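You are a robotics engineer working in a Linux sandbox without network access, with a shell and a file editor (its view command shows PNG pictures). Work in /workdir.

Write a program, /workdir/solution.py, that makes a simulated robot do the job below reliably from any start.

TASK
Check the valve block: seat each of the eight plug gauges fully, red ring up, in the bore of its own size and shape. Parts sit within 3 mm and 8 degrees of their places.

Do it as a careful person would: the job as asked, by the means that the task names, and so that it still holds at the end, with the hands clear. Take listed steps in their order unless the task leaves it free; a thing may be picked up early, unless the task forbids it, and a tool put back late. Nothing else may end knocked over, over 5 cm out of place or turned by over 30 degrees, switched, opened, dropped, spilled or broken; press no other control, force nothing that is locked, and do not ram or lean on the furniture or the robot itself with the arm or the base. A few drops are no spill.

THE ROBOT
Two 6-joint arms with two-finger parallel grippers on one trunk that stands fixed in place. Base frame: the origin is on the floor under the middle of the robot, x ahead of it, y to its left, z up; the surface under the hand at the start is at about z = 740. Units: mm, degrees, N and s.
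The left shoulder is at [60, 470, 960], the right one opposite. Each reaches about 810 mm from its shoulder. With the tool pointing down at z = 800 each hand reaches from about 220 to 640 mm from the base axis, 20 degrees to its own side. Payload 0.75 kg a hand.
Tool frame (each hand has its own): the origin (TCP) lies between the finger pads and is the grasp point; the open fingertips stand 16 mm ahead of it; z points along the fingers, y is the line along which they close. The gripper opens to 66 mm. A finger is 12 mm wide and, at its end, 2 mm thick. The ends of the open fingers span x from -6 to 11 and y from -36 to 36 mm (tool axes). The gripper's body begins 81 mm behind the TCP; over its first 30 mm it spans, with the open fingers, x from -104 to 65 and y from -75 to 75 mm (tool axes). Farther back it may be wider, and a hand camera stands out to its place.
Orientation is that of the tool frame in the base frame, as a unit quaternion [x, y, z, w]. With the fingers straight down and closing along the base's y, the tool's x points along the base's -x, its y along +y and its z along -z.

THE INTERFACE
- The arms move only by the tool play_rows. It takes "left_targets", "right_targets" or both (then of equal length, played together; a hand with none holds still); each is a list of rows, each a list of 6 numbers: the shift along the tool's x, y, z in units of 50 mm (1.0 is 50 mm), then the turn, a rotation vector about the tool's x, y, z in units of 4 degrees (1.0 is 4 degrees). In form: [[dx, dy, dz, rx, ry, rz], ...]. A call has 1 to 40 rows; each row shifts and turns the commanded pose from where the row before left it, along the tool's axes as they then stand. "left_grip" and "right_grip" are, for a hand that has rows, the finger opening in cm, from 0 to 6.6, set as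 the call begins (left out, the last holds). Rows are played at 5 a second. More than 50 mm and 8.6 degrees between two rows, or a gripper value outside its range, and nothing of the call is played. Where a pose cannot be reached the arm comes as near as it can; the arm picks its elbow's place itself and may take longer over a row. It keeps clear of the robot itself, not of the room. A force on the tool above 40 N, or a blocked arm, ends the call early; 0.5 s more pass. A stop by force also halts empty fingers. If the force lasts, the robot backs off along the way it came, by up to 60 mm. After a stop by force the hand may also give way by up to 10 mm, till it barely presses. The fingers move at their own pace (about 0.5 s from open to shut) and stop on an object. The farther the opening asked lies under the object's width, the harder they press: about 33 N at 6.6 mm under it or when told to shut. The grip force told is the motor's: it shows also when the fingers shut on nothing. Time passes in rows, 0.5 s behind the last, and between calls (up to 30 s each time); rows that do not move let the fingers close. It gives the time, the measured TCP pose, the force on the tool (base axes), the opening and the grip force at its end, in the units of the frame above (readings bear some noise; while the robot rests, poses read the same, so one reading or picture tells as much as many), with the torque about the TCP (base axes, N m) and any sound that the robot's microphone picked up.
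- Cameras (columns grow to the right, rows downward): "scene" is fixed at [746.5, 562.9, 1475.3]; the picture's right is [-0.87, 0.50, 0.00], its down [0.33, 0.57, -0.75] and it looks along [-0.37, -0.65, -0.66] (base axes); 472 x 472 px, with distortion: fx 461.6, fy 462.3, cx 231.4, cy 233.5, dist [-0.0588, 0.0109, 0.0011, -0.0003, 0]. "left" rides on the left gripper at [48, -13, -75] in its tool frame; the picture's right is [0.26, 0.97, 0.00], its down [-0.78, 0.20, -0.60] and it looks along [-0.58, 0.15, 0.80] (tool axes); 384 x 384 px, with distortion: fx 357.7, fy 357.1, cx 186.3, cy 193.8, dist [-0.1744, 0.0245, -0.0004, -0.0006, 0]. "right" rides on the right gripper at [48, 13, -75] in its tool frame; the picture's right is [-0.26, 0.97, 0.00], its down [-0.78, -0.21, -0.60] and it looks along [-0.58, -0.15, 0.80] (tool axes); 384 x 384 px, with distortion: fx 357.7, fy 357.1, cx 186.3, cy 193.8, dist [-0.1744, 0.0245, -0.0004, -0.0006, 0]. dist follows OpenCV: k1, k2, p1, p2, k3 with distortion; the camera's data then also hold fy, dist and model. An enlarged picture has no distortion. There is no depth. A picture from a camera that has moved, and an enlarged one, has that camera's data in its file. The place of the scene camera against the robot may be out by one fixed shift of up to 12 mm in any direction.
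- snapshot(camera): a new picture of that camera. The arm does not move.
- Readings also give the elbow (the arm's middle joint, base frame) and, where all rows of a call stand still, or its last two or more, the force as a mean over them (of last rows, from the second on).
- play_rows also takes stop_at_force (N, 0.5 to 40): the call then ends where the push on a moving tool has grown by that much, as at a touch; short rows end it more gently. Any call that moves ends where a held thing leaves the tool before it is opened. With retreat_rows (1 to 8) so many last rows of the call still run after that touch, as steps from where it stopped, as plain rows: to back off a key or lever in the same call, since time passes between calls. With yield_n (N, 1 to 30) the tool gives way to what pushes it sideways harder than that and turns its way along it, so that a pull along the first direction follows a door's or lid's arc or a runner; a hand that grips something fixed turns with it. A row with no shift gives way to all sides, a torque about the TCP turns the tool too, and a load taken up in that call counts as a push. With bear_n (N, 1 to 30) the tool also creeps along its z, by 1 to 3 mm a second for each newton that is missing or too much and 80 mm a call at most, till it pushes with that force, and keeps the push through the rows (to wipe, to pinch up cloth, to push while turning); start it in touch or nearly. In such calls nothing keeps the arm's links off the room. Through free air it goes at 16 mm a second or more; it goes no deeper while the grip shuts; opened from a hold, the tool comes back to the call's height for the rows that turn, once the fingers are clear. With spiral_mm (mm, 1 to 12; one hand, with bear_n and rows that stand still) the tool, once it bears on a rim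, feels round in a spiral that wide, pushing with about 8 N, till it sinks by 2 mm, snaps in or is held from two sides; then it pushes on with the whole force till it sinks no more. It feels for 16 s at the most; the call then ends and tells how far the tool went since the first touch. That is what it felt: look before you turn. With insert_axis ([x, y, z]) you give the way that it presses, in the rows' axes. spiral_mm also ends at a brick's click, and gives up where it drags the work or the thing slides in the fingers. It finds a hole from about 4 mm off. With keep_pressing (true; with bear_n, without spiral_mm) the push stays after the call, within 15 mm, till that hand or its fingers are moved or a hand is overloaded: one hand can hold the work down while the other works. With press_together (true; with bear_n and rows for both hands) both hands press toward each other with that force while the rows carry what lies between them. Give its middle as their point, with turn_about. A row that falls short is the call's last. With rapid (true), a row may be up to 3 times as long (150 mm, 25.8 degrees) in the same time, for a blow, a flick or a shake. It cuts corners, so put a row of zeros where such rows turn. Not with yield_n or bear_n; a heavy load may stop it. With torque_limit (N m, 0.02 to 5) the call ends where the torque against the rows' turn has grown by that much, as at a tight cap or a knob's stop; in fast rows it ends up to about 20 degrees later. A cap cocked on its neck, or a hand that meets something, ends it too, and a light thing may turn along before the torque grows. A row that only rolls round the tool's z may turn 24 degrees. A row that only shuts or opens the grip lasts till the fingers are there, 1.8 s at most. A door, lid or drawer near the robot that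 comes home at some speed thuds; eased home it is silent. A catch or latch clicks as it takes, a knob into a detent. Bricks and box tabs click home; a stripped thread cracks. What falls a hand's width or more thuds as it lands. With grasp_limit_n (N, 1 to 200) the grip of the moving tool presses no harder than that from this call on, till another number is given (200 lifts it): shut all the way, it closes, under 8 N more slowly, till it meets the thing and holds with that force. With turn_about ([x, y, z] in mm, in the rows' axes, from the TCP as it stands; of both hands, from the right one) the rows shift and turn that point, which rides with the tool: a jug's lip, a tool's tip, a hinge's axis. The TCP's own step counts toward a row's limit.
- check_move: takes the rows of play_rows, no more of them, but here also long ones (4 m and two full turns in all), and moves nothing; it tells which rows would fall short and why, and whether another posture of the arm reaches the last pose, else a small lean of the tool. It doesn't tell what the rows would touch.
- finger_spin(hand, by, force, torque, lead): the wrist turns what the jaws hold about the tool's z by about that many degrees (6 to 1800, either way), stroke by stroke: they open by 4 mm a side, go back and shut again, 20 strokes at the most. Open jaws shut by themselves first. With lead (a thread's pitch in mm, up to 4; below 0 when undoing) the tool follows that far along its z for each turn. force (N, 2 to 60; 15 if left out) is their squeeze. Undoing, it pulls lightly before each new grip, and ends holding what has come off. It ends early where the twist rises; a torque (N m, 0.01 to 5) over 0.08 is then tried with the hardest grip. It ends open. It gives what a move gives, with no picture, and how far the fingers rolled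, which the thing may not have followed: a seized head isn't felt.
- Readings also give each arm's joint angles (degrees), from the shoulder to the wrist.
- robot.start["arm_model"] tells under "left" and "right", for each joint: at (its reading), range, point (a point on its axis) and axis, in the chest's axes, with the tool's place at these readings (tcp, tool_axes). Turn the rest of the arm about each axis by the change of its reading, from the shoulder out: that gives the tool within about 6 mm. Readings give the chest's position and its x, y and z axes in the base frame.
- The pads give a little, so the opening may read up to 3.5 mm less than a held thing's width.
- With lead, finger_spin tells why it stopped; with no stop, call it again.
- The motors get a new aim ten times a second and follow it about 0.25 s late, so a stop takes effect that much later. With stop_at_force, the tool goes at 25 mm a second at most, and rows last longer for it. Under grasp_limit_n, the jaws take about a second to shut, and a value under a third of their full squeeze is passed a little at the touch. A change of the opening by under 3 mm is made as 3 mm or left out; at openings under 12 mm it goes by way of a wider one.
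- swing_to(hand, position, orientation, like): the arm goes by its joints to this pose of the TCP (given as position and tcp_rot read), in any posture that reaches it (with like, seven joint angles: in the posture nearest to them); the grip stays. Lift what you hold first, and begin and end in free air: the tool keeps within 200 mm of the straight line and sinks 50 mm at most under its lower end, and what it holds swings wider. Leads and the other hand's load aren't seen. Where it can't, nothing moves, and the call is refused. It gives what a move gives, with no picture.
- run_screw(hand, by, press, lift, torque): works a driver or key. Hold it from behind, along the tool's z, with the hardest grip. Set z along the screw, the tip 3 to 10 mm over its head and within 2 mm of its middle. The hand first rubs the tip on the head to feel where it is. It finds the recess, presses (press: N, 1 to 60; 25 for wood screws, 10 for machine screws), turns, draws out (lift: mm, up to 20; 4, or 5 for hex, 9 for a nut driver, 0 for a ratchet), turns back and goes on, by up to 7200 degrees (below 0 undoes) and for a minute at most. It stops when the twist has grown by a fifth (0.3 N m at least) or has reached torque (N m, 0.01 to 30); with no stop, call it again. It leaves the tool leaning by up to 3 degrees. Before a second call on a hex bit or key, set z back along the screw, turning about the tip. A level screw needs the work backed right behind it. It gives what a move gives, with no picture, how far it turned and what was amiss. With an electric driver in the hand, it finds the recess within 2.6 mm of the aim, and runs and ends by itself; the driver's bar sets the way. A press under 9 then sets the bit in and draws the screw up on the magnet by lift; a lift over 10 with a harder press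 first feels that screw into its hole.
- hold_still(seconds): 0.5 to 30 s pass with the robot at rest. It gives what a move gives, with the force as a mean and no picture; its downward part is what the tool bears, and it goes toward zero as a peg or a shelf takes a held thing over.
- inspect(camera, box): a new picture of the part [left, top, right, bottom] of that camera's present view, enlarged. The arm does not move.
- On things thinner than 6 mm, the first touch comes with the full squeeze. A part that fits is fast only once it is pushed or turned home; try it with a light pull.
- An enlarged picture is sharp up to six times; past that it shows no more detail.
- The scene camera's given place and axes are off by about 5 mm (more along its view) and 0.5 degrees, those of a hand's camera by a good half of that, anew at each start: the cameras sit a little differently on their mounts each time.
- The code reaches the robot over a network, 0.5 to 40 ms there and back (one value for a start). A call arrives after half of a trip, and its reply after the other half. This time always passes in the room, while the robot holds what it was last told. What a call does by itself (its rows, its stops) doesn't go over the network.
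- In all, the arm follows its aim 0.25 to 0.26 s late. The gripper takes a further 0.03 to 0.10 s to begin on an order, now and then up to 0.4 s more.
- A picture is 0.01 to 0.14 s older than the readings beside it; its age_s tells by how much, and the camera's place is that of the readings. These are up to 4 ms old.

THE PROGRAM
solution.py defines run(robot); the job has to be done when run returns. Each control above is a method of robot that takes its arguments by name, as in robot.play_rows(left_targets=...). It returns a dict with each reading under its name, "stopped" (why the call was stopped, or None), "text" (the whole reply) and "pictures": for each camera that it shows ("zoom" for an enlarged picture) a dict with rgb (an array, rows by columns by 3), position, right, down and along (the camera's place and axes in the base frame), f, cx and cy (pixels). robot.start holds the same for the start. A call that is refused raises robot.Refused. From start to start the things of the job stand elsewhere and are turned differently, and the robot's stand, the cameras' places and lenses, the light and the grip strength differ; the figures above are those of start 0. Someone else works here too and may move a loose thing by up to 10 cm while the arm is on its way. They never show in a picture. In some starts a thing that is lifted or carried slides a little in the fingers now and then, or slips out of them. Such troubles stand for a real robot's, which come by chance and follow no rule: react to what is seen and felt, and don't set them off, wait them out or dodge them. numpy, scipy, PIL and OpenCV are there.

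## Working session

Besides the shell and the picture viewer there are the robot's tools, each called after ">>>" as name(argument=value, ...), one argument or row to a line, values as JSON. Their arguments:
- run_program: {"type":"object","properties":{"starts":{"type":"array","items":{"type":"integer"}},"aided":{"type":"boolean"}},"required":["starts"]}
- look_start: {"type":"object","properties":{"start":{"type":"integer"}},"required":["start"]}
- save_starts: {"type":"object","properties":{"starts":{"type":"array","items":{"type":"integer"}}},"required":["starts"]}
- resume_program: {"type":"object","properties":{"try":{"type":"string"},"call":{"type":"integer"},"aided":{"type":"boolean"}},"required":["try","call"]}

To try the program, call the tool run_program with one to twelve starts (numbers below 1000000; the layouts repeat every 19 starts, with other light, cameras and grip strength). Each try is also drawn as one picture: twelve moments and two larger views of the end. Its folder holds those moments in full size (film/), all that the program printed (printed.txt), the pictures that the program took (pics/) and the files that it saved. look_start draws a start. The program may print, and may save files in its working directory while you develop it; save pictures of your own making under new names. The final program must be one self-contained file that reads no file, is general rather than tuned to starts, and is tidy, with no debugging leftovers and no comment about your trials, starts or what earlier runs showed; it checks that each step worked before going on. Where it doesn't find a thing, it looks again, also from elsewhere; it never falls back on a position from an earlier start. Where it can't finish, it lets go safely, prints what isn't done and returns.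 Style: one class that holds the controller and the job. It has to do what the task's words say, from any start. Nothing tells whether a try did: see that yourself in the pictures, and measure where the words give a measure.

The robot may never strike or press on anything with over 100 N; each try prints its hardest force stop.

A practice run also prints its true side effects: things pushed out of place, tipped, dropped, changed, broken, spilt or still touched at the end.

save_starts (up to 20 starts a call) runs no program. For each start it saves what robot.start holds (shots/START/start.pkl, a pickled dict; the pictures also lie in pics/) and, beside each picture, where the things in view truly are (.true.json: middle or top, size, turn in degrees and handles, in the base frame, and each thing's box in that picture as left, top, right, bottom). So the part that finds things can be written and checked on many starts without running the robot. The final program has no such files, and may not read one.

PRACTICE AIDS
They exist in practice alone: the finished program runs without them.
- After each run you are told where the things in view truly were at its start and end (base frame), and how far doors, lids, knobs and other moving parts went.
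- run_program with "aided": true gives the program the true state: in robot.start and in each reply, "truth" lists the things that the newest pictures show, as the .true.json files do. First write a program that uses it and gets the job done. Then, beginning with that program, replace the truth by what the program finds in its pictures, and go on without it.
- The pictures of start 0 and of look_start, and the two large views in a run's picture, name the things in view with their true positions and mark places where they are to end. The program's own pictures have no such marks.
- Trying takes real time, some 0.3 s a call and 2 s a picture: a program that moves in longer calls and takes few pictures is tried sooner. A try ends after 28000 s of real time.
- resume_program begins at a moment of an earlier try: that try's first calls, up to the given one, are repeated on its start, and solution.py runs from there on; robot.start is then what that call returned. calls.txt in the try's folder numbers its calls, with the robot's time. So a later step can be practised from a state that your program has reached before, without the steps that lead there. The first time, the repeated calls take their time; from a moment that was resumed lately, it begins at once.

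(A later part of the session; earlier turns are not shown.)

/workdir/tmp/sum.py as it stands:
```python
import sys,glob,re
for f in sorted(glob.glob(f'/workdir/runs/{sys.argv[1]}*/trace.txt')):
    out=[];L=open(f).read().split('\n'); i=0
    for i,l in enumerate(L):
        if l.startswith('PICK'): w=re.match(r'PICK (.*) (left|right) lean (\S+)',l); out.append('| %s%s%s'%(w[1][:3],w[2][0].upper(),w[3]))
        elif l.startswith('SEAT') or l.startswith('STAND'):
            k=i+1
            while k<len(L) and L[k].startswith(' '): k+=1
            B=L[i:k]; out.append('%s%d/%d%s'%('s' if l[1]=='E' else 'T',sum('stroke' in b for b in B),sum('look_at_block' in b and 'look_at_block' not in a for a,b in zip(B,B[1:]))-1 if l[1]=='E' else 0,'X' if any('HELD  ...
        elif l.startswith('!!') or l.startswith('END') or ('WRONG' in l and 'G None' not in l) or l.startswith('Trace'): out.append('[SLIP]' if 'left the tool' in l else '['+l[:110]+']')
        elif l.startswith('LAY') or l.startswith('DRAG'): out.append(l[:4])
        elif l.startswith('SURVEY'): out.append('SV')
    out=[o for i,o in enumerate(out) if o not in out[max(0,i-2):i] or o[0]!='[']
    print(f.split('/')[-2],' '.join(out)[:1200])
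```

>>> run_program(
  starts=[19,26,31,6,10],
  aided=true,
)

```text
start 19: the program ran to its end; ended at 535 s after 563 calls; force stops 0; side effects: none; picture: runs/035_start19/film.png
truly, at the start (base frame, mm): square plug gauge middle [481.0, 199.0, 781.0], turned 107.0 degrees; small round plug gauge middle [662.0, -86.0, 781.0], turned -6.0 degrees; triangle plug gauge middle [362.0, -108.0, 781.0], turned -114.0 degrees; large round plug gauge middle [350.0, 11.0, 781.0], turned 89.0 degrees; medium round plug gauge middle [346.0, -159.0, 781.0], turned 128.0 degrees; flat plug gauge middle [398.0, -161.0, 781.0], turned 172.0 degrees; hexagon plug gauge middle [396.0, -34.0, 781.0], turned -2.0 degrees; half round plug gauge middle [713.0, -187.0, 781.0], turned -45.0 degrees; valve block middle [498.0, -62.0, 753.0], turned -90.0 degrees; gauge holder middle [508.0, 93.0, 748.0], turned -90.0 degrees; gauge holder middle [508.0, -217.0, 748.0], turned -90.0 degrees; brown mailer right inner wall middle [440.0, 320.0, 741.0], turned to 0.0 degrees (shut 90.0, open 0.0); brown mailer right wall top middle [440.0, 347.0, 741.0], turned to 0.0 degrees (shut 90.0, open 0.0); brown mailer right front ear middle [364.0, 380.0, 741.0], turned to -0.0 degrees (shut 90.0, open 0.0); brown mailer right outer wall middle [440.0, 375.0, 741.0], turned to -0.0 degrees (shut 90.0, open 0.0); gauge block case middle [603.0, 278.0, 752.0], turned -4.0 degrees
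truly, at the end (base frame, mm): square plug gauge middle [521.0, -131.0, 789.0], turned 30.0 degrees; small round plug gauge middle [475.0, -85.0, 789.0], turned -112.0 degrees; triangle plug gauge middle [521.0, 7.0, 789.0], turned -170.0 degrees; large round plug gauge middle [475.0, 7.0, 789.0], turned 101.0 degrees; medium round plug gauge middle [521.0, -85.0, 789.0], turned 128.0 degrees; flat plug gauge middle [475.0, -39.0, 789.0], turned 145.0 degrees; hexagon plug gauge middle [475.0, -131.0, 789.0], turned -10.0 degrees; half round plug gauge middle [521.0, -39.0, 789.0], turned 55.0 degrees; brown mailer front wall middle [363.0, 488.0, 741.0], turned to 0.0 degrees (shut 90.0, open 0.0); brown mailer middle [440.0, 488.0, 741.0], turned -90.0 degrees; brown mailer right front ear middle [364.0, 380.0, 741.0], turned to -0.0 degrees (shut 90.0, open 0.0); brown mailer back wall middle [517.0, 488.0, 741.0], turned to -0.0 degrees (shut 90.0, open 0.0); brown mailer right outer wall middle [440.0, 375.0, 741.0], turned to -0.0 degrees (shut 90.0, open 0.0); brown mailer right wall top middle [440.0, 347.0, 741.0], turned to 0.0 degrees (shut 90.0, open 0.0); brown mailer right inner wall middle [440.0, 320.0, 741.0], turned to 0.0 degrees (shut 90.0, open 0.0); brown mailer right back ear middle [516.0, 380.0, 741.0], turned to 0.0 degrees (shut 90.0, open 0.0)
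truly, parts that move: brown mailer right inner wall turns from 90 (shut) to 0 (open) degrees: 0 at the start, 0 to 0 on the way, 0 at the end; brown mailer right wall top turns from 90 (shut) to 0 (open) degrees: 0 at the start, 0 to 0 on the way, 0 at the end; brown mailer right front ear turns from 90 (shut) to 0 (open) degrees: -0 at the start, -0 to -0 on the way, -0 at the end; brown mailer right outer wall turns from 90 (shut) to 0 (open) degrees: -0 at the start, -0 to -0 on the way, -0 at the end; brown mailer front wall turns from 90 (shut) to 0 (open) degrees: 0 at the start, 0 to 0 on the way, 0 at the end; brown mailer back wall turns from 90 (shut) to 0 (open) degrees: -0 at the start, -0 to -0 on the way, -0 at the end; brown mailer right back ear turns from 90 (shut) to 0 (open) degrees: 0 at the start, 0 to 0 on the way, 0 at the end; brown mailer right lid wing turns from 90 (shut) to 0 (open) degrees: 0 at the start, 0 to 0 on the way, 0 at the end
Looking again: something is in the way of the gauge
All eight gauges are seated.
END t=535 c=563 pictures 231 cpu 46

start 26: the program ran to its end; ended at 552 s after 613 calls; force stops 0; side effects: none; picture: runs/035_start26/film.png
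truly, at the start (base frame, mm): square plug gauge middle [474.0, 140.0, 781.0], turned 128.0 degrees; small round plug gauge middle [671.0, -17.0, 781.0], turned -18.0 degrees; triangle plug gauge middle [686.0, -180.0, 781.0], turned 45.0 degrees; large round plug gauge middle [373.0, 133.0, 781.0], turned 7.0 degrees; medium round plug gauge middle [585.0, -199.0, 781.0], turned 58.0 degrees; flat plug gauge middle [363.0, -42.0, 781.0], turned -120.0 degrees; hexagon plug gauge middle [352.0, -228.0, 781.0], turned 92.0 degrees; half round plug gauge middle [361.0, -161.0, 781.0], turned 123.0 degrees; gauge holder middle [508.0, 43.0, 748.0], turned -90.0 degrees; valve block middle [498.0, -112.0, 753.0], turned -90.0 degrees; brown mailer right inner wall middle [440.0, 270.0, 741.0], turned to 0.0 degrees (shut 90.0, open 0.0); brown mailer right wall top middle [440.0, 297.0, 741.0], turned to 0.0 degrees (shut 90.0, open 0.0); gauge holder middle [508.0, -267.0, 748.0], turned -90.0 degrees; brown mailer right front ear middle [364.0, 330.0, 741.0], turned to -0.0 degrees (shut 90.0, open 0.0); brown mailer right outer wall middle [440.0, 325.0, 741.0], turned to -0.0 degrees (shut 90.0, open 0.0); gauge block case middle [603.0, 228.0, 752.0], turned -4.0 degrees
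truly, at the end (base frame, mm): square plug gauge middle [521.0, -181.0, 789.0], turned 120.0 degrees; small round plug gauge middle [475.0, -135.0, 789.0], turned -2.0 degrees; triangle plug gauge middle [521.0, -43.0, 789.0], turned 70.0 degrees; large round plug gauge middle [475.0, -43.0, 789.0], turned 1.0 degrees; medium round plug gauge middle [521.0, -135.0, 789.0], turned 73.0 degrees; flat plug gauge middle [475.0, -89.0, 789.0], turned 145.0 degrees; hexagon plug gauge middle [475.0, -181.0, 789.0], turned -130.0 degrees; half round plug gauge middle [521.0, -89.0, 789.0], turned 55.0 degrees; brown mailer front wall middle [363.0, 438.0, 741.0], turned to 0.0 degrees (shut 90.0, open 0.0); brown mailer middle [440.0, 438.0, 741.0], turned -90.0 degrees; brown mailer back wall middle [517.0, 438.0, 741.0], turned to -0.0 degrees (shut 90.0, open 0.0); brown mailer right front ear middle [364.0, 330.0, 741.0], turned to -0.0 degrees (shut 90.0, open 0.0); brown mailer right outer wall middle [440.0, 325.0, 741.0], turned to -0.0 degrees (shut 90.0, open 0.0); brown mailer right wall top middle [440.0, 297.0, 741.0], turned to 0.0 degrees (shut 90.0, open 0.0); brown mailer lid middle [592.0, 438.0, 741.0], turned to -0.0 degrees (shut 90.0, open 0.0); brown mailer right back ear middle [516.0, 330.0, 741.0], turned to 0.0 degrees (shut 90.0, open 0.0)
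truly, parts that move: brown mailer right inner wall turns from 90 (shut) to 0 (open) degrees: 0 at the start, 0 to 0 on the way, 0 at the end; brown mailer right wall top turns from 90 (shut) to 0 (open) degrees: 0 at the start, 0 to 0 on the way, 0 at the end; brown mailer right front ear turns from 90 (shut) to 0 (open) degrees: -0 at the start, -0 to -0 on the way, -0 at the end; brown mailer right outer wall turns from 90 (shut) to 0 (open) degrees: -0 at the start, -0 to -0 on the way, -0 at the end; brown mailer front wall turns from 90 (shut) to 0 (open) degrees: 0 at the start, 0 to 0 on the way, 0 at the end; brown mailer back wall turns from 90 (shut) to 0 (open) degrees: -0 at the start, -0 to -0 on the way, -0 at the end; brown mailer lid turns from 90 (shut) to 0 (open) degrees: -0 at the start, -0 to -0 on the way, -0 at the end; brown mailer right back ear turns from 90 (shut) to 0 (open) degrees: 0 at the start, 0 to 0 on the way, 0 at the end
All eight gauges are seated.
END t=551 c=613 pictures 247 cpu 55

start 31: the program ran to its end; ended at 1013 s after 1112 calls; force stops 0; side effects: none; picture: runs/035_start31/film.png
truly, at the start (base frame, mm): square plug gauge middle [371.0, 258.0, 781.0], turned 59.0 degrees; small round plug gauge middle [550.0, -14.0, 781.0], turned 92.0 degrees; triangle plug gauge middle [340.0, 6.0, 781.0], turned 82.0 degrees; large round plug gauge middle [591.0, 297.0, 781.0], turned 173.0 degrees; medium round plug gauge middle [616.0, 94.0, 781.0], turned -29.0 degrees; flat plug gauge middle [610.0, 38.0, 781.0], turned -81.0 degrees; hexagon plug gauge middle [325.0, -47.0, 781.0], turned 47.0 degrees; half round plug gauge middle [303.0, 147.0, 781.0], turned -123.0 degrees; gauge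 holder middle [458.0, 193.0, 748.0], turned -90.0 degrees; valve block middle [448.0, 38.0, 753.0], turned -90.0 degrees; gauge holder middle [458.0, -117.0, 748.0], turned -90.0 degrees; brown mailer right inner wall middle [390.0, 420.0, 741.0], turned to 0.0 degrees (shut 90.0, open 0.0); brown mailer right wall top middle [390.0, 447.0, 741.0], turned to 0.0 degrees (shut 90.0, open 0.0); brown mailer right front ear middle [314.0, 480.0, 741.0], turned to -0.0 degrees (shut 90.0, open 0.0); brown mailer right outer wall middle [390.0, 475.0, 741.0], turned to -0.0 degrees (shut 90.0, open 0.0); gauge block case middle [553.0, 378.0, 752.0], turned -4.0 degrees
truly, at the end (base frame, mm): square plug gauge middle [471.0, -31.0, 789.0], turned -150.0 degrees; small round plug gauge middle [554.0, -8.0, 751.0], turned 29.0 degrees; triangle plug gauge middle [471.0, 107.0, 789.0], turned 70.0 degrees; large round plug gauge middle [425.0, 107.0, 789.0], turned 147.0 degrees; medium round plug gauge middle [471.0, 15.0, 789.0], turned -40.0 degrees; flat plug gauge middle [425.0, 61.0, 789.0], turned 145.0 degrees; hexagon plug gauge middle [425.0, -31.0, 789.0], turned 50.0 degrees; half round plug gauge middle [471.0, 61.0, 789.0], turned 55.0 degrees; brown mailer front wall middle [313.0, 588.0, 741.0], turned to 0.0 degrees (shut 90.0, open 0.0); brown mailer right front ear middle [314.0, 480.0, 741.0], turned to -0.0 degrees (shut 90.0, open 0.0); brown mailer middle [390.0, 588.0, 741.0], turned -90.0 degrees; brown mailer right outer wall middle [390.0, 475.0, 741.0], turned to -0.0 degrees (shut 90.0, open 0.0); brown mailer right wall top middle [390.0, 447.0, 741.0], turned to 0.0 degrees (shut 90.0, open 0.0); brown mailer back wall middle [467.0,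 588.0, 741.0], turned to -0.0 degrees (shut 90.0, open 0.0); brown mailer right inner wall middle [390.0, 420.0, 741.0], turned to 0.0 degrees (shut 90.0, open 0.0); brown mailer right back ear middle [466.0, 480.0, 741.0], turned to 0.0 degrees (shut 90.0, open 0.0)
truly, parts that move: brown mailer right inner wall turns from 90 (shut) to 0 (open) degrees: 0 at the start, 0 to 0 on the way, 0 at the end; brown mailer right wall top turns from 90 (shut) to 0 (open) degrees: 0 at the start, 0 to 0 on the way, 0 at the end; brown mailer right front ear turns from 90 (shut) to 0 (open) degrees: -0 at the start, -0 to -0 on the way, -0 at the end; brown mailer right outer wall turns from 90 (shut) to 0 (open) degrees: -0 at the start, -0 to -0 on the way, -0 at the end; brown mailer front wall turns from 90 (shut) to 0 (open) degrees: 0 at the start, 0 to 0 on the way, 0 at the end; brown mailer back wall turns from 90 (shut) to 0 (open) degrees: -0 at the start, -0 to -0 on the way, -0 at the end; brown mailer right back ear turns from 90 (shut) to 0 (open) degrees: 0 at the start, 0 to 0 on the way, 0 at the end; brown mailer right lid wing turns from 90 (shut) to 0 (open) degrees: 0 at the start, 0 to 0 on the way, 0 at the end
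Looking again: the left arm was stopped: stopped in row 6 (left hand): the held thing left the tool; the commanded pose is now the measured one
Looking again: the gauge has left the fingers
Looking again: the right arm was stopped: stopped in row 7 (right hand): the held thing left the tool; the commanded pose is now the measured one
Looking again: the gauge has left the fingers
Looking again: the left arm was stopped: stopped in row 5 (left hand): the held thing left the tool; the commanded pose is now the measured one
Looking again: the gauge has left the fingers
Looking again: the hand doesn't get to the gauge
Looking again: the hand doesn't get to the gauge
Looking again: the hand doesn't get to the gauge
Looking again: the hand doesn't get to the gauge
Looking again: the hand doesn't get to the gauge
Looking again: the hand doesn't get to the gauge
Looking again: the hand doesn't get to the gauge
Not seated: small round
END t=1009 c=1112 pictures 464 cpu 84

start 6: the program ran to its end; ended at 476 s after 530 calls; force stops 0; side effects: none; picture: runs/035_start6/film.png
truly, at the start (base frame, mm): square plug gauge middle [345.0, 117.0, 781.0], turned 77.0 degrees; small round plug gauge middle [584.0, 15.0, 781.0], turned -7.0 degrees; triangle plug gauge middle [388.0, 166.0, 781.0], turned 116.0 degrees; large round plug gauge middle [365.0, 60.0, 781.0], turned -157.0 degrees; medium round plug gauge middle [393.0, 4.0, 781.0], turned 92.0 degrees; flat plug gauge middle [701.0, -222.0, 781.0], turned 105.0 degrees; hexagon plug gauge middle [541.0, -280.0, 781.0], turned 58.0 degrees; half round plug gauge middle [643.0, -84.0, 781.0], turned 115.0 degrees; gauge holder middle [508.0, -217.0, 748.0], turned -90.0 degrees; valve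 block middle [498.0, -62.0, 753.0], turned -90.0 degrees; gauge holder middle [508.0, 93.0, 748.0], turned -90.0 degrees; brown mailer right inner wall middle [440.0, 320.0, 741.0], turned to 0.0 degrees (shut 90.0, open 0.0); brown mailer right front ear middle [364.0, 380.0, 741.0], turned to -0.0 degrees (shut 90.0, open 0.0); brown mailer right wall top middle [440.0, 347.0, 741.0], turned to 0.0 degrees (shut 90.0, open 0.0)
truly, at the end (base frame, mm): square plug gauge middle [521.0, -131.0, 789.0], turned 30.0 degrees; small round plug gauge middle [475.0, -85.0, 789.0], turned 16.0 degrees; triangle plug gauge middle [521.0, 7.0, 789.0], turned -170.0 degrees; large round plug gauge middle [475.0, 7.0, 789.0], turned -150.0 degrees; medium round plug gauge middle [521.0, -85.0, 789.0], turned 77.0 degrees; flat plug gauge middle [475.0, -39.0, 789.0], turned 145.0 degrees; hexagon plug gauge middle [475.0, -131.0, 789.0], turned 50.0 degrees; half round plug gauge middle [521.0, -39.0, 789.0], turned 55.0 degrees; brown mailer front wall middle [363.0, 488.0, 741.0], turned to 0.0 degrees (shut 90.0, open 0.0); brown mailer middle [440.0, 488.0, 741.0], turned -90.0 degrees; brown mailer right front ear middle [364.0, 380.0, 741.0], turned to -0.0 degrees (shut 90.0, open 0.0); brown mailer right outer wall middle [440.0, 375.0, 741.0], turned to -0.0 degrees (shut 90.0, open 0.0); brown mailer right wall top middle [440.0, 347.0, 741.0], turned to 0.0 degrees (shut 90.0, open 0.0); brown mailer right inner wall middle [440.0, 320.0, 741.0], turned to 0.0 degrees (shut 90.0, open 0.0); brown mailer lid middle [592.0, 488.0, 741.0], turned to -0.0 degrees (shut 90.0, open 0.0); brown mailer right lid wing middle [594.0, 393.0, 741.0], turned to 0.0 degrees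 (shut 90.0, open 0.0)
truly, parts that move: brown mailer right inner wall turns from 90 (shut) to 0 (open) degrees: 0 at the start, 0 to 0 on the way, 0 at the end; brown mailer right front ear turns from 90 (shut) to 0 (open) degrees: -0 at the start, -0 to -0 on the way, -0 at the end; brown mailer right wall top turns from 90 (shut) to 0 (open) degrees: 0 at the start, 0 to 0 on the way, 0 at the end; brown mailer front wall turns from 90 (shut) to 0 (open) degrees: 0 at the start, 0 to 0 on the way, 0 at the end; brown mailer right outer wall turns from 90 (shut) to 0 (open) degrees: -0 at the start, -0 to -0 on the way, -0 at the end; brown mailer lid turns from 90 (shut) to 0 (open) degrees: -0 at the start, -0 to -0 on the way, -0 at the end; brown mailer right lid wing turns from 90 (shut) to 0 (open) degrees: 0 at the start, 0 to 0 on the way, 0 at the end; brown mailer left outer wall turns from 90 (shut) to 0 (open) degrees: -0 at the start, -0 to -0 on the way, -0 at the end
All eight gauges are seated.
END t=476 c=530 pictures 218 cpu 31

start 10: the program ran to its end; ended at 548 s after 590 calls; force stops 0; side effects: none; picture: runs/035_start10/film.png
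truly, at the start (base frame, mm): square plug gauge middle [464.0, 103.0, 781.0], turned 14.0 degrees; small round plug gauge middle [298.0, -111.0, 781.0], turned 150.0 degrees; triangle plug gauge middle [564.0, -160.0, 781.0], turned -151.0 degrees; large round plug gauge middle [308.0, -5.0, 781.0], turned -23.0 degrees; medium round plug gauge middle [395.0, -315.0, 781.0], turned 163.0 degrees; flat plug gauge middle [531.0, -75.0, 781.0], turned 76.0 degrees; hexagon plug gauge middle [346.0, -146.0, 781.0], turned 76.0 degrees; half round plug gauge middle [633.0, -289.0, 781.0], turned -164.0 degrees; gauge holder middle [458.0, -267.0, 748.0], turned -90.0 degrees; gauge holder middle [458.0, 43.0, 748.0], turned -90.0 degrees; valve block middle [448.0, -112.0, 753.0], turned -90.0 degrees; brown mailer right inner wall middle [390.0, 270.0, 741.0], turned to 0.0 degrees (shut 90.0, open 0.0); brown mailer right wall top middle [390.0, 297.0, 741.0], turned to 0.0 degrees (shut 90.0, open 0.0); brown mailer right front ear middle [314.0, 330.0, 741.0], turned to -0.0 degrees (shut 90.0, open 0.0); brown mailer right outer wall middle [390.0, 325.0, 741.0], turned to -0.0 degrees (shut 90.0, open 0.0)
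truly, at the end (base frame, mm): square plug gauge middle [471.0, -181.0, 789.0], turned -60.0 degrees; small round plug gauge middle [425.0, -135.0, 789.0], turned -77.0 degrees; triangle plug gauge middle [471.0, -43.0, 789.0], turned -170.0 degrees; large round plug gauge middle [425.0, -43.0, 789.0], turned -26.0 degrees; medium round plug gauge middle [471.0, -135.0, 789.0], turned -171.0 degrees; flat plug gauge middle [425.0, -89.0, 789.0], turned 145.0 degrees; hexagon plug gauge middle [425.0, -181.0, 789.0], turned -70.0 degrees; half round plug gauge middle [471.0, -89.0, 789.0], turned 55.0 degrees; brown mailer front wall middle [313.0, 438.0, 741.0], turned to 0.0 degrees (shut 90.0, open 0.0); brown mailer middle [390.0, 438.0, 741.0], turned -90.0 degrees; brown mailer back wall middle [467.0, 438.0, 741.0], turned to -0.0 degrees (shut 90.0, open 0.0); brown mailer right front ear middle [314.0, 330.0, 741.0], turned to -0.0 degrees (shut 90.0, open 0.0); brown mailer right outer wall middle [390.0, 325.0, 741.0], turned to -0.0 degrees (shut 90.0, open 0.0); brown mailer lid middle [542.0, 438.0, 741.0], turned to -0.0 degrees (shut 90.0, open 0.0); brown mailer right wall top middle [390.0, 297.0, 741.0], turned to 0.0 degrees (shut 90.0, open 0.0); brown mailer right back ear middle [466.0, 330.0, 741.0], turned to 0.0 degrees (shut 90.0, open 0.0)
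truly, parts that move: brown mailer right inner wall turns from 90 (shut) to 0 (open) degrees: 0 at the start, 0 to 0 on the way, 0 at the end; brown mailer right wall top turns from 90 (shut) to 0 (open) degrees: 0 at the start, 0 to 0 on the way, 0 at the end; brown mailer right front ear turns from 90 (shut) to 0 (open) degrees: -0 at the start, -0 to -0 on the way, -0 at the end; brown mailer right outer wall turns from 90 (shut) to 0 (open) degrees: -0 at the start, -0 to -0 on the way, -0 at the end; brown mailer front wall turns from 90 (shut) to 0 (open) degrees: 0 at the start, 0 to 0 on the way, 0 at the end; brown mailer back wall turns from 90 (shut) to 0 (open) degrees: -0 at the start, -0 to -0 on the way, -0 at the end; brown mailer lid turns from 90 (shut) to 0 (open) degrees: -0 at the start, -0 to -0 on the way, -0 at the end; brown mailer right back ear turns from 90 (shut) to 0 (open) degrees: 0 at the start, 0 to 0 on the way, 0 at the end
Looking again: the left arm was stopped: stopped in row 5 (left hand): the held thing left the tool; the commanded pose is now the measured one
Looking again: the gauge has left the fingers
Looking again: the left arm doesn't get where it should
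All eight gauges are seated.
END t=547 c=590 pictures 256 cpu 48
```

```bash
cd /workdir; python3 tmp/sum.py 035 | cut -c1-900; for s in 19 10; do grep -v '^    #' runs/035_start$s/trace.txt | grep -B6 -A3 'in the way\|where it should' | cut -c1-170; done;  grep -v '^    #' runs/035_start31/trace.txt | sed -n '/PICK small/,$p' | grep -v 'block \[\|SURVEY' | cut -c1-160 | head -64
```

```text
035_start10 SV | triR20 s3/1 | flaR25 s2/1 | halR25 T2/0 | halR10 s5/4 | medR15 s2/1 | smaR10 s3/2 | hexR5 s2/1 | larR20 s3/1 | squL25 T0/0 [SLIP] [!! play the gauge has left the fingers] SV [!! play the left arm doesn't get where it should] SV | NonR65 T2/0 SV | squR0 s3/1 SV [END t=547 c=590 pictures 256 cpu 48]
035_start19 SV | triR25 s3/1 | halR52 T1/0 [!! stand something is in the way of the gauge] SV T2/0 | halR25 s3/1 | medR20 s2/1 | squL5 T2/0 | squR25 s2/1 | flaR20 s2/1 | hexR15 s2/1 | larL25 s4/1 | smaR45 T2/0 | smaR20 s3/1 SV [END t=535 c=563 pictures 231 cpu 46]
035_start26 SV | halR20 s5/2 | medR20 s2/1 | triR45 T2/0 | triR25 s2/1 | flaR15 s9/6 | hexR0 s2/1 | larL25 s4/1 | squL10 T2/0 | squR10 s2/1 | smaR60 T2/0 | smaR20 s2/1 SV [END t=551 c=613 pictures 247 cpu 55]
035_start31 SV | squL25 s13/6X s8/6X T2/0 | medL30 s2/1 | squR25 s3/1 | halL20 s6/3 | triL15 s3/2 | larL15 [SLIP] [!! play the gauge has left the fingers] SV | larL15 s3/1 | hexR20 s3/1 | smaR30 [SLIP] [!! play the gauge has left the fingers] SV | flaL45 T2/0 | flaL10 [SLIP] [!! play the gauge has left the fingers] SV | NonL65 T2/0 SV | flaL20 s4/1 DRAG SV | NonR-60 [!! pick the hand doesn't get to the gauge] SV | NonR-60 [!! pick the hand doesn't get to the gauge] SV | NonR-60 [!! pick the hand doesn't get to the gauge] SV | NonR-60 [!! pick the hand doesn't get to the gauge] SV | NonR-60 [!! pick the hand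 doesn't get to the gauge] SV | NonR-60 [!! pick the hand doesn't get to the gauge] SV | NonR-60 [!! pick the hand doesn't get to the gauge] SV SV [END t=1009 c=1112 pictures 464 cpu 84]
035_start6 SV | halR45 T2/0 | halR25 s3/1 | medR20 s4/2 | triL25 s3/1 | squR25 s2/1 | flaR30 s2/1 | hexR5 s2/1 | larL25 s4/2 | smaL45 T2/0 | smaR20 s4/2 SV [END t=476 c=530 pictures 218 cpu 31]
    play 83 5 push  OFF [-4.3  0.9 -5.4 -0.2 -0.6 -0.2] q [45.8 58.4 34.4 -0.2 64.   5.3] 
    play 105 5 push   gap 22.4
STAND half round [ 360.4 -117.   740. ] t=102 c=107
    play 117 4 free tip [-1.4 -0.5 23.3 -0.2  0.7 -0.1]  
    play 122 1 stroke tip [ 0.1 -1.8  6.2 -0.2  0.2 -0.2]  
    play 123 4 push tip [ 9.4 -2.8  8.9 -1.  -2.   0.6] OFF [-14.4   0.1  -2.2  -0.1  -2.2  -0.7] q [ 49.7  26.1 128.   -0.4 -27.    3.5] 
!! stand something is in the way of the gauge
    play 125 5 push tip [ 9.7 -3.7  8.8 -1.1 -2.1  0.3]  gap 22.4
SURVEY t=118 c=125
  block [497.4 -71.2 766. ] -0.1 spots 14 clutter []
PICK square left lean 25 az 1 [469.7  98.8 740. ] t=399 c=427
    play 442 5 push   gap 22.1
STAND square [347.5 -77.9 740. ] t=425 c=444
!! play the left arm was stopped: stopped in row 5 (left hand): the held thing left the tool; the commanded pose is now the measured one
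!! play the gauge has left the fingers
SURVEY t=434 c=449
!! play the left arm doesn't get where it should
SURVEY t=437 c=452
  block [ 452.5 -116.8  766. ] -0.2 spots 14 clutter []
  G None [337.6 -47.  750.3] tilt 91 margin 0.00 truth WRONG square [ 0.1 -0.2 -1.7] yaw -42 tilt 90
PICK small round right lean 30 az 2 [550.1 -14.1 740. ] t=545 c=620
    play 622 3 free  OFF [-4.3 -0.8 -3.4  0.2 -0.3 -0.1] q [44.6 37.3 77.8 -5.4 36.3 -3.3] 
    play 624 7 free  OFF [ 4.8  0.1  3.5 -0.2  0.1  0.5] q [44.5 54.4 47.2 -4.2 50.1 -4.6] 
    play 630 5 push   gap 22.3
!! play the right arm was stopped: stopped in row 7 (right hand): the held thing left the tool; the commanded pose is now the measured one
!! play the gauge has left the fingers
    play 634 23 free  OFF [-0.5 -1.4 -3.  -2.5 -1.3  0.2] q [-20.9 -18.9 119.   -4.3  80.1  -1.1] 
  G None [544.9 -13.6 751.3] tilt 91 margin 0.00 truth WRONG small round [ 0.7  0.4 -0.7] yaw -0 tilt 90
  G flat [610.7  38.8 781. ] tilt 0 margin 0.62 truth ok [0.5 0.9 0. ] yaw 0 tilt 0
PICK flat left lean 45 az 2 [610.7  38.8 740. ] t=568 c=646
    play 670 5 push   gap 22.4
STAND flat [292.2 190.9 740. ] t=597 c=672
    play 675 5 free tip [ 0.4  0.2 24.8 -0.1  0.  -0.2]  
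    play 680 1 stroke tip [ 0.2 -1.1  6.8 -0.3  0.1  0. ]  
    play 681 4 push tip [-0.9 -0.8  0.8  0.1  0.  -0.3]  
    play 686 1 stroke tip [ 0.1 -0.1  2.8 -0.1  0.1 -0.3]  
    play 689 1 push tip [-0.  -0.1  0.8  0.   0.1 -0.3]  
PICK flat left lean 10 az -5 [293.2 191.4 740. ] t=621 c=693
    play 707 5 push   gap 22.3
!! play the left arm was stopped: stopped in row 5 (left hand): the held thing left the tool; the commanded pose is now the measured one
!! play the gauge has left the fingers
  G None [544.9 -13.7 751.2] tilt 91 margin 0.00 truth WRONG small round [ 0.7  0.4 -0.8] yaw -0 tilt 90
  G None [278.9 267.1 752.3] tilt 90 margin 0.00 truth WRONG flat [-1.3  0.1  0.3] yaw 88 tilt 90
PICK None left lean 65 az 96 [250.  237.9 752.2] t=650 c=723
    play 736 5 push   gap 22.3
STAND None [343.2  -1.1 740. ] t=670 c=738
    play 747 4 free tip [ 0.4 -1.5 23.9  0.2  0.  -0.4]  
    play 752 1 stroke tip [-0.7  1.7  5.6 -0.2  0.2  0.3]  
    play 753 4 push tip [ 3.8  1.6  0.7  0.  -0.9  0.3] OFF [-5.4  1.5  0.6 -0.2 -0.9 -0.1] q [-57.6  38.3 115.1   3.7 -38.4  -2.2] 
    play 758 1 stroke tip [-0.3 -0.2  2.1 -0.1  0.1  0. ]  
    play 761 1 push tip [ 1.1 -0.6  0.6 -0.2 -0.1 -0. ]  
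  G None [544.9 -13.8 751. ] tilt 91 margin 0.00 truth WRONG small round [ 0.7  0.3 -1. ] yaw -0 tilt 90
  G flat [347.    0.8 781. ] tilt 0 margin 0.57 truth ok [-0.3 -0.2  0. ] yaw 1 tilt 0
PICK flat left lean 20 az -59 [347.    0.8 740. ] t=702 c=786
    play 800 5 push   gap 22.3
SEAT flat t=724 c=802
    play 810 3 free tip [ 0.5  0.6 25.6 -0.1  0.   0.1]  
    play 814 1 stroke tip [ 0.7  0.6  5.9 -0.2 -0.1 -0.2]  
    play 823 1 stroke tip [ 0.9  0.6  1.9  0.1 -0.3 -0.1]  
    play 827 1 stroke tip [ 1.2  0.6  1.9 -0.1 -0.2 -0.1]  
    play 831 1 stroke tip [-0.4 -0.   2.8 -0.1  0.3 -0. ]  
    play 833 1 push tip [-0.9  0.2 -4.5  0.3  0.2  0.3]  
    play 835 5 push tip [  0.2   0.1 -17.5   0.1  -0.2  -0.1]  
  -> released
DRAG right -75 t=750 c=839
    play 841 20 free  OFF [-5.3  2.4  2.3 -0.3 -0.1 -0.2] q [ 35.4  45.1  61.3   9.8  54.7 -93.6] 
    play 854 12 push  OFF [-13.    2.9  -6.6   1.1  -0.4  -0.5] q [ 42.2  70.4  28.7   3.7  59.3 -83.6] 
    play 857 7 free  OFF [-0.5 -3.7 -3.4  0.9 -0.1  0. ] q [ 42.2  66.9  19.2   2.6  71.1 -81.1] 
  G None [554.4  -8.8 748.7] tilt 91 margin 0.00 truth WRONG small round [ 0.2 -0.8 -2.3] yaw -0 tilt 90
PICK None right lean -60 az 72 [534.8  27.2 749.2] t=783 c=869
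    play 877 6 free  OFF [-1.8 -6.2 -4.6  0.6 -0.2 -0.2] q [  35.9   69.4   38.    29.8   52.  -110.1] 
    play 882 1 stroke  OFF [-1.7 -5.3 -4.9  0.6  0.1 -0.1] q [  36.    69.    38.7   29.5   51.5 -109.8] 
    play 886 1 stroke  OFF [-2.  -5.1 -4.9  0.8 -0.2 -0.1] q [  35.9   68.9   39.1   30.1   51.3 -110.4] 
    play 890 1 stroke  OFF [-3.4 -4.2 -4.1  0.1 -0.1 -0.2] q [  36.1   69.3   38.1   29.3   52.3 -109.5] 
!! pick the hand doesn't get to the gauge
    play 891 9 free  OFF [ 0.1  2.7  4.8 -0.4 -0.3 -0.7] q [  36.2   61.1   35.4   25.3   61.8 -102.8] 
    play 892 23 free  OFF [ 8.9  1.3 -1.3  0.1  0.4  0.6] q [-18.2 -19.5 119.7  -6.9  81.6   2.6] 
  G None [554.5  -8.4 749.5] tilt 91 margin 0.00 truth WRONG small round [ 0.3 -0.3 -1.5] yaw -0 tilt 90
PICK None right lean -60 az 72 [534.9  27.6 750. ] t=817 c=903
    play 910 6 free  OFF [-1.8 -5.5 -5.3  0.6 -0.3 -0. ] q [  35.9   69.1   38.8   30.2   51.7 -110.4] 
    play 915 1 stroke  OFF [-1.9 -5.7 -4.7  0.6  0.1 -0.6] q [  35.9   69.1   38.6   29.6   51.6 -110.3] 
    play 919 1 stroke  OFF [-1.8 -4.9 -5.1  0.6 -0.   0.1] q [  35.9   68.9   39.1   29.9   51.5 -110. ] 
    play 923 1 stroke  OFF [-2.4 -4.5 -4.8  0.5 -0.1 -0. ] q [  35.9   68.8   39.3   30.    51.4 -110.2] 
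!! pick the hand doesn't get to the gauge
```

```bash
cd /workdir && sed -n '/SEAT square/,/STAND/p' runs/035_start31/trace.txt | grep 'push\|look_at_block' | cut -c1-100 | head -40; sed -n 445,453p runs/035_start10/calls.txt; grep -A3 'left the fingers' runs/035_start10/trace.txt | cut -c1-200; cd tmp; grep -n -m12 'look_at_block' ../runs/035_start31/trace.txt | tail -3 | cut -c1-60
```

```text
    #61 look_at_block block n501 s0.74 c0.89 [-1.3  1.9 -1.7  0.1  0.2  0.1]
    #64 look_at_block block n48 s0.87 c0.00 [-0.  -1.8  1.3 -0.1 -0.1 -0.1]
    play 88 1 push tip [-0.8 -1.3 -1.  -0.3  0.1 -0.1]  
    play 90 2 push tip [ 0.5 -0.1  7.1  1.  -0.8 -0.3]  
    #67 look_at_block block n40 s0.78 c0.00 [-0.   0.1 -0.1  0.  -0.  -0. ]
    play 101 1 push tip [-0.3 -0.7 -1.1 -0.1  0.3 -0.2]  
    play 103 2 push tip [-0.2 -1.7  7.6  0.4  0.  -0.1]  
    #70 look_at_block block n36 s0.80 c0.00 [-0.2  0.1  0.2 -0.  -0.  -0. ]
    play 112 1 push tip [-0.1 -0.3 -0.8 -0.3  0.  -0.2]  
    play 114 2 push tip [ 0.3 -0.7  8.8 -0.1 -0.  -0.3]  
    #73 look_at_block block n36 s0.76 c0.00 [-0.   0.2 -0.   0.  -0.   0. ]
    play 123 1 push tip [-0.7 -0.3  0.2 -0.4  0.1  0.2]  
    play 125 2 push tip [-2.  -1.6  8.4 -1.1  1.   0.2]  
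    #76 look_at_block block n31 s0.76 c0.00 [-0.5  0.3 -0.1  0.  -0.  -0.1]
    play 146 1 push tip [-2.4 -1.7 -0.1 -0.2  0.2  0. ]  
    play 148 2 push tip [-2.2 -2.4 12.2  0.7 -0.5 -0.1] OFF [-3.5  0.6 -4.1 -0.  -0.7  0.1] q [-50.6
    #79 look_at_block block n15 s0.68 c0.00 [-0.2 -0.  -0.1 -0.   0.   0. ]
    play 157 1 push tip [-1.1 -2.4 -0.  -0.3  0.3 -0. ]  
    play 159 2 push tip [-0.3 -2.2  6.2  0.6 -0.3 -0. ]  
    #83 look_at_block block n482 s0.79 c0.00 [-0.5  0.5 -1.  -0.   0.2  0.1]
    #86 look_at_block block n27 s0.74 c0.00 [-0.  -0.7  1.  -0.1 -0.1 -0.1]
    play 182 1 push tip [-0.8 -1.  -0.5 -0.3  0.1 -0. ]  
    play 184 2 push tip [-0.5 -1.7  6.5  0.2 -0.2 -0.1]  
    #89 look_at_block block n23 s0.80 c0.00 [ 0.2 -0.4  0.7 -0.1 -0.1 -0. ]
    play 193 1 push tip [-1.7 -2.2 -0.5 -0.6  0.3 -0.2]  
    play 195 2 push tip [ 0.6  0.6  5.4  1.4 -1.1 -0.4]  
    #92 look_at_block block n25 s0.75 c0.00 [ 0.  -0.6  1.  -0.2 -0.1 -0. ]
    play 204 1 push tip [-1.6 -2.1 -0.3 -0.4  0.3 -0.1]  
    play 206 2 push tip [ 0.4  0.3  4.2  1.  -0.6 -0.2]  
    #95 look_at_block block n20 s0.78 c0.00 [-0.1 -1.   0.6 -0.1  0.   0. ]
    play 215 1 push tip [-0.4  0.6 -2.4 -0.2  0.1 -0.1]  
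    play 217 2 push tip [ 0.9 -0.1  7.3 -0.1 -0.2  0.1]  
    #98 look_at_block block n16 s0.83 c0.00 [ 0.2 -1.   0.7 -0.1 -0.   0. ]
    play 226 1 push tip [-1.9 -2.4 -0.2 -0.6  0.4  0.1]  
    play 228 2 push tip [-0.9 -1.2  8.2  1.  -0.7  0.2]  
    #101 look_at_block block n11 s0.77 c0.00 [ 0.2 -0.8  0.6 -0.1 -0.   0. ]
    play 241 1 push tip [-1.8 -2.5  0.4 -0.5  0.4 -0. ]  
    play 243 2 push tip [-0.7 -1.6  7.7  0.6 -0.5 -0.3]  
    #137 look_at_block block n543 s0.73 c0.94 [-0.7 -0.4  0.2 -0.2 -0.1  0. ]
    #140 look_at_block block n212 s0.87 c0.20 [ 0.4  0.   0.2 -0.1 -0.1 -0.1]
445 427.9 s play_rows
446 428.0 s inspect
447 430.2 s play_rows
448 431.9 s play_rows
449 433.6 s play_rows
450 434.8 s play_rows
451 435.6 s swing_to
452 436.6 s hold_still
453 442.4 s play_rows
!! play the gauge has left the fingers
SURVEY t=434 c=449
!! play the left arm doesn't get where it should
SURVEY t=437 c=452
127:    #83 look_at_block block n482 s0.79 c0.00 [-0.5  0.5 
132:    #86 look_at_block block n27 s0.74 c0.00 [-0.  -0.7  
138:    #89 look_at_block block n23 s0.80 c0.00 [ 0.2 -0.4  
```

```bash
cd /workdir; wc -l src/*; cat tmp/mk.sh; cat src/a_geom.py src/b_model.py
```

```text
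   68 src/a_geom.py
  150 src/b_model.py
  270 src/c_vision.py
   80 src/d_arm.py
   96 src/d_plan.py
  217 src/e_ctl.py
  267 src/f_survey.py
   93 src/g_plan.py
  238 src/h_job.py
 1479 total
#!/bin/bash
cd /workdir/src; cat a_geom.py b_model.py c_vision.py d_arm.py d_plan.py e_ctl.py f_survey.py g_plan.py h_job.py > ../solution.py
if [ "$1" != final ]; then cat ../tmp/tail.py >> ../solution.py; fi
if [ -n "$2" ]; then cat ../tmp/$2 >> ../solution.py; fi
cd ..; python3 -c "import ast;ast.parse(open('solution.py').read())"; wc -l solution.py
import numpy as np
import cv2
from types import SimpleNamespace as Record
from scipy.optimize import linear_sum_assignment
from scipy.spatial.transform import Rotation

# Poses are 4 x 4 matrices; lengths are in mm and angles in degrees.
UP = np.array([0.0, 0.0, 1.0])


def frame(R=np.eye(3), p=(0, 0, 0)):
    T = np.eye(4)
    T[:3, :3], T[:3, 3] = R, p
    return T


def inv(T):
    return frame(T[:3, :3].T, -T[:3, :3].T @ T[:3, 3])


def apply(T, points):
    return np.asarray(points, float) @ T[:3, :3].T + T[:3, 3]


def exp(v):
    """The pose of a shift and a rotation vector."""
    return frame(cv2.Rodrigues(np.radians(np.array(v[3:], float)))[0], v[:3])


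def log(T):
    return np.r_[T[:3, 3], Rotation.from_matrix(T[:3, :3]).as_rotvec(degrees=True)]


def shift(x, y, z):
    return frame(p=(x, y, z))


def rz(angle):
    c, s = np.cos(np.radians(angle)), np.sin(np.radians(angle))
    return np.array([[c, -s, 0], [s, c, 0], [0, 0, 1]])


def ry(angle):
    c, s = np.cos(np.radians(angle)), np.sin(np.radians(angle))
    return np.array([[c, 0, s], [0, 1, 0], [-s, 0, c]])


def wrap(angle, period=360):
    return (angle + period / 2) % period - period / 2


def unit(v):
    return v / (np.linalg.norm(v, axis=-1, keepdims=True) + 1e-12)


def heading(v):
    return np.degrees(np.arctan2(v[1], v[0]))


def between(a, b):
    return np.degrees(np.arccos(np.clip(unit(a) @ unit(b), -1, 1)))


def pointing(azimuth, lean):
    """Tool axes with the fingers down, leaning towards the azimuth; the camera is behind."""
    return rz(azimuth) @ ry(180 - lean)


# ---------------------------------------------------------------- shapes

STEEL, RED, GREEN, DARK = 0, 1, -1, 2
# Each gauge: the turn after which its section repeats (0: round), and its bore in the block's top.
BORES = {
    "triangle": (120, (23, 69, 40)), "half round": (360, (23, 23, 145)),
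    "medium round": (0, (23, -23, 0)), "square": (90, (23, -69, -15)),
    "large round": (0, (-23, 69, 0)), "flat": (180, (-23, 23, -35)),
    "small round": (0, (-23, -23, 0)), "hexagon": (60, (-23, -69, 20)),
}
RADIUS, LENGTH, BORE_DEPTH = 11.35, 82.0, 18.0
TABLE, BLOCK_TOP = 740.0, 766.0
WORK_MIDDLE, WORK_REACH = (480, 0), (370, 560)


def polygon(corners, inradius):
    turn = np.arange(corners) * 2 * np.pi / corners
    return np.c_[np.cos(turn), np.sin(turn)] * inradius / np.cos(np.pi / corners)


def rectangle(x0, x1, y0, y1):
    return np.array([[x1, y1], [x0, y1], [x0, y0], [x1, y0]], float)


def section(kind, grow=0.0):
    """The outline of a gauge's end, grown all round."""
    if kind == "flat":
        return rectangle(-10.5 - grow, 10.5 + grow, -4 - grow, 4 + grow)
    if kind == "half round":
        turn = np.linspace(-1, 1, 17) * (np.pi / 2 + np.arcsin(grow / (11 + grow)))
        return np.c_[np.cos(turn), np.sin(turn)] * (11 + grow) - [3, 0]
    corners, inradius = {"triangle": (3, 17 / 3), "square": (4, 7.5), "hexagon": (6, 8.5), "small round": (32, 5.5),
                         "medium round": (32, 8), "large round": (32, 10.5)}[kind]
    return polygon(corners, inradius + grow)


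def box(x, y, low, high):
    return np.array([[a, b, c] for a in (-x, x) for b in (-y, y) for c in (low, high)], float)


def level(outline, z):
    return np.c_[outline, np.full(len(outline), z)]


def along_edges(a, b, step):
    """Points spread along the edges from a to b, their directions and the edge of each."""
    count = np.maximum(1, np.round(np.linalg.norm(b - a, axis=1) / step)).astype(int)
    edge = np.repeat(np.arange(len(a)), count)
    part = np.concatenate([(np.arange(n) + 0.5) / n for n in count])
    return a[edge] + (b - a)[edge] * part[:, None], unit(b - a)[edge], edge


def solid(paint, *levels):
    """A convex body lofted through rising outlines, with its face planes and its edge points."""
    rings = np.array([level(*ring) for ring in levels])
    ahead = np.roll(rings, -1, 1)
    sides = unit(np.cross((ahead - rings)[:-1], rings[1:] - rings[:-1]))
    cap = np.tile(UP, (1, rings.shape[1], 1))
    bands = np.concatenate([-cap, sides, cap])
    a, b, face, other = (np.concatenate(pair).reshape(-1, 3) for pair in (
        (rings, rings[:-1]), (ahead, rings[1:]), (bands[:-1], sides), (bands[1:], np.roll(sides, 1, 1))))
    points, directions, edge = along_edges(a, b, 1.8)
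    normals = np.vstack([sides.reshape(-1, 3), -UP, UP])
    offsets = (normals * np.vstack([rings[:-1].reshape(-1, 3), rings[0, 0], rings[-1, 0]])).sum(1)
    middle = rings.mean((0, 1))
    return Record(paint=paint, normals=normals, offsets=offsets, points=points, directions=directions,
                  faces=np.stack([face[edge], other[edge]]), middle=middle,
                  radius=np.linalg.norm(rings - middle, axis=2).max())


def gauge_solids(kind):
    """A gauge about its axis, from the tip of its long end up; with no kind, its handle alone."""
    neck, handle = polygon(32, 3.8), polygon(32, RADIUS)
    parts = [solid(GREEN, (neck, 26), (handle, 30), (handle, 66)), solid(RED, (handle, 66), (handle, 71), (neck, 74))]
    if kind:
        end = section(kind)
        parts += [solid(STEEL, (end, 74), (end, LENGTH - 0.5), (section(kind, -0.5), LENGTH)),
                  solid(STEEL, (section(kind, -0.8), 0), (end, 0.8), (end, 26))]
    return parts


GAUGE = {kind: gauge_solids(kind) for kind in [None, *BORES]}


def twist(kind, angle):
    """How far a fit may turn a gauge about its axis: by this angle, or not at all where the turn doesn't show."""
    return angle if kind and BORES[kind][0] else 0.01


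def first_hit(bodies, rays):
    """Depth and paint of what each ray from the camera meets first among (solid, pose) pairs."""
    depth, paint = np.full(len(rays), np.inf), np.full(len(rays), STEEL)
    way = unit(rays)
    for body, pose in bodies:
        near = np.flatnonzero(np.linalg.norm(np.cross(way, apply(pose, body.middle)), axis=1) < body.radius)
        normals = body.normals @ pose[:3, :3].T
        slope = rays[near] @ normals.T
        reach = (body.offsets + normals @ pose[:3, 3]) / np.where(slope == 0, 1e-9, slope)
        enter, leave = np.where(slope < 0, reach, 0).max(1), np.where(slope < 0, np.inf, reach).min(1)
        hit = (enter < leave) & (enter < depth[near])
        depth[near[hit]], paint[near[hit]] = enter[hit], body.paint
    return depth, paint


def solid_edges(solids, pose):
    """Points and directions on the outlines and creases that face the camera."""
    eye, points, directions = inv(pose)[:3, 3], [], []
    for body in solids:
        front = ((eye - body.points) * body.faces).sum(2) > 0
        sharp = (body.faces[0] * body.faces[1]).sum(1) < 0.9
        keep = (front[0] != front[1]) | (front[0] & sharp)
        points.append(body.points[keep])
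        directions.append(body.directions[keep])
    return np.vstack(points), np.vstack(directions)


TIP_X = 3.5


def finger_solids(gap, length=70, paint=DARK):
    """The two wedge-shaped fingers in the tool's frame, from their tips back."""
    def cut(side, back):
        inner, outer = gap / 2 + 0.087 * back, gap / 2 + 1.9 + min(0.45 * back, 15 + 0.15 * back)
        return rectangle(TIP_X - 5 - 0.33 * back, TIP_X + 5 + 0.2 * back, *sorted([side * inner, side * outer])), 16 - back
    return [solid(paint, *[cut(side, back) for back in sorted({length, min(length, 50), 0}, reverse=True)]) for side in (1, -1)]


def block_solids():
    """The block about the middle of its top, and the chamfered mouths of its bores; they hide nothing."""
    parts = [solid(STEEL, (rectangle(-46, 46, -92, 92), -26), (rectangle(-46, 46, -92, 92), -0.8),
                   (rectangle(-45.2, 45.2, -91.2, 91.2), 0))]
    for kind, (_, (x, y, turn)) in BORES.items():
        wall, mouth = (section(kind, grow) @ rz(turn)[:2, :2].T + [x, y] for grow in (0.25, 1.25))
        bore = solid(STEEL, (wall, -5), (wall, -1), (mouth, 0))
        bore.faces[bore.faces[..., 2] < 0.99] *= -1
        parts.append(bore)
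    for part, keep in zip(parts, [np.s_[::3]] + [part.points[:, 2] > -1.1 for part in parts[1:]]):
        part.points, part.directions, part.faces, part.radius = part.points[keep], part.directions[keep], part.faces[:, keep], 0
    return parts


def bore_pose(kind):
    """The mouth of a bore in the block's frame."""
    x, y, turn = BORES[kind][1]
    return frame(rz(turn), [x, y, 0])


BLOCK = block_solids()
```

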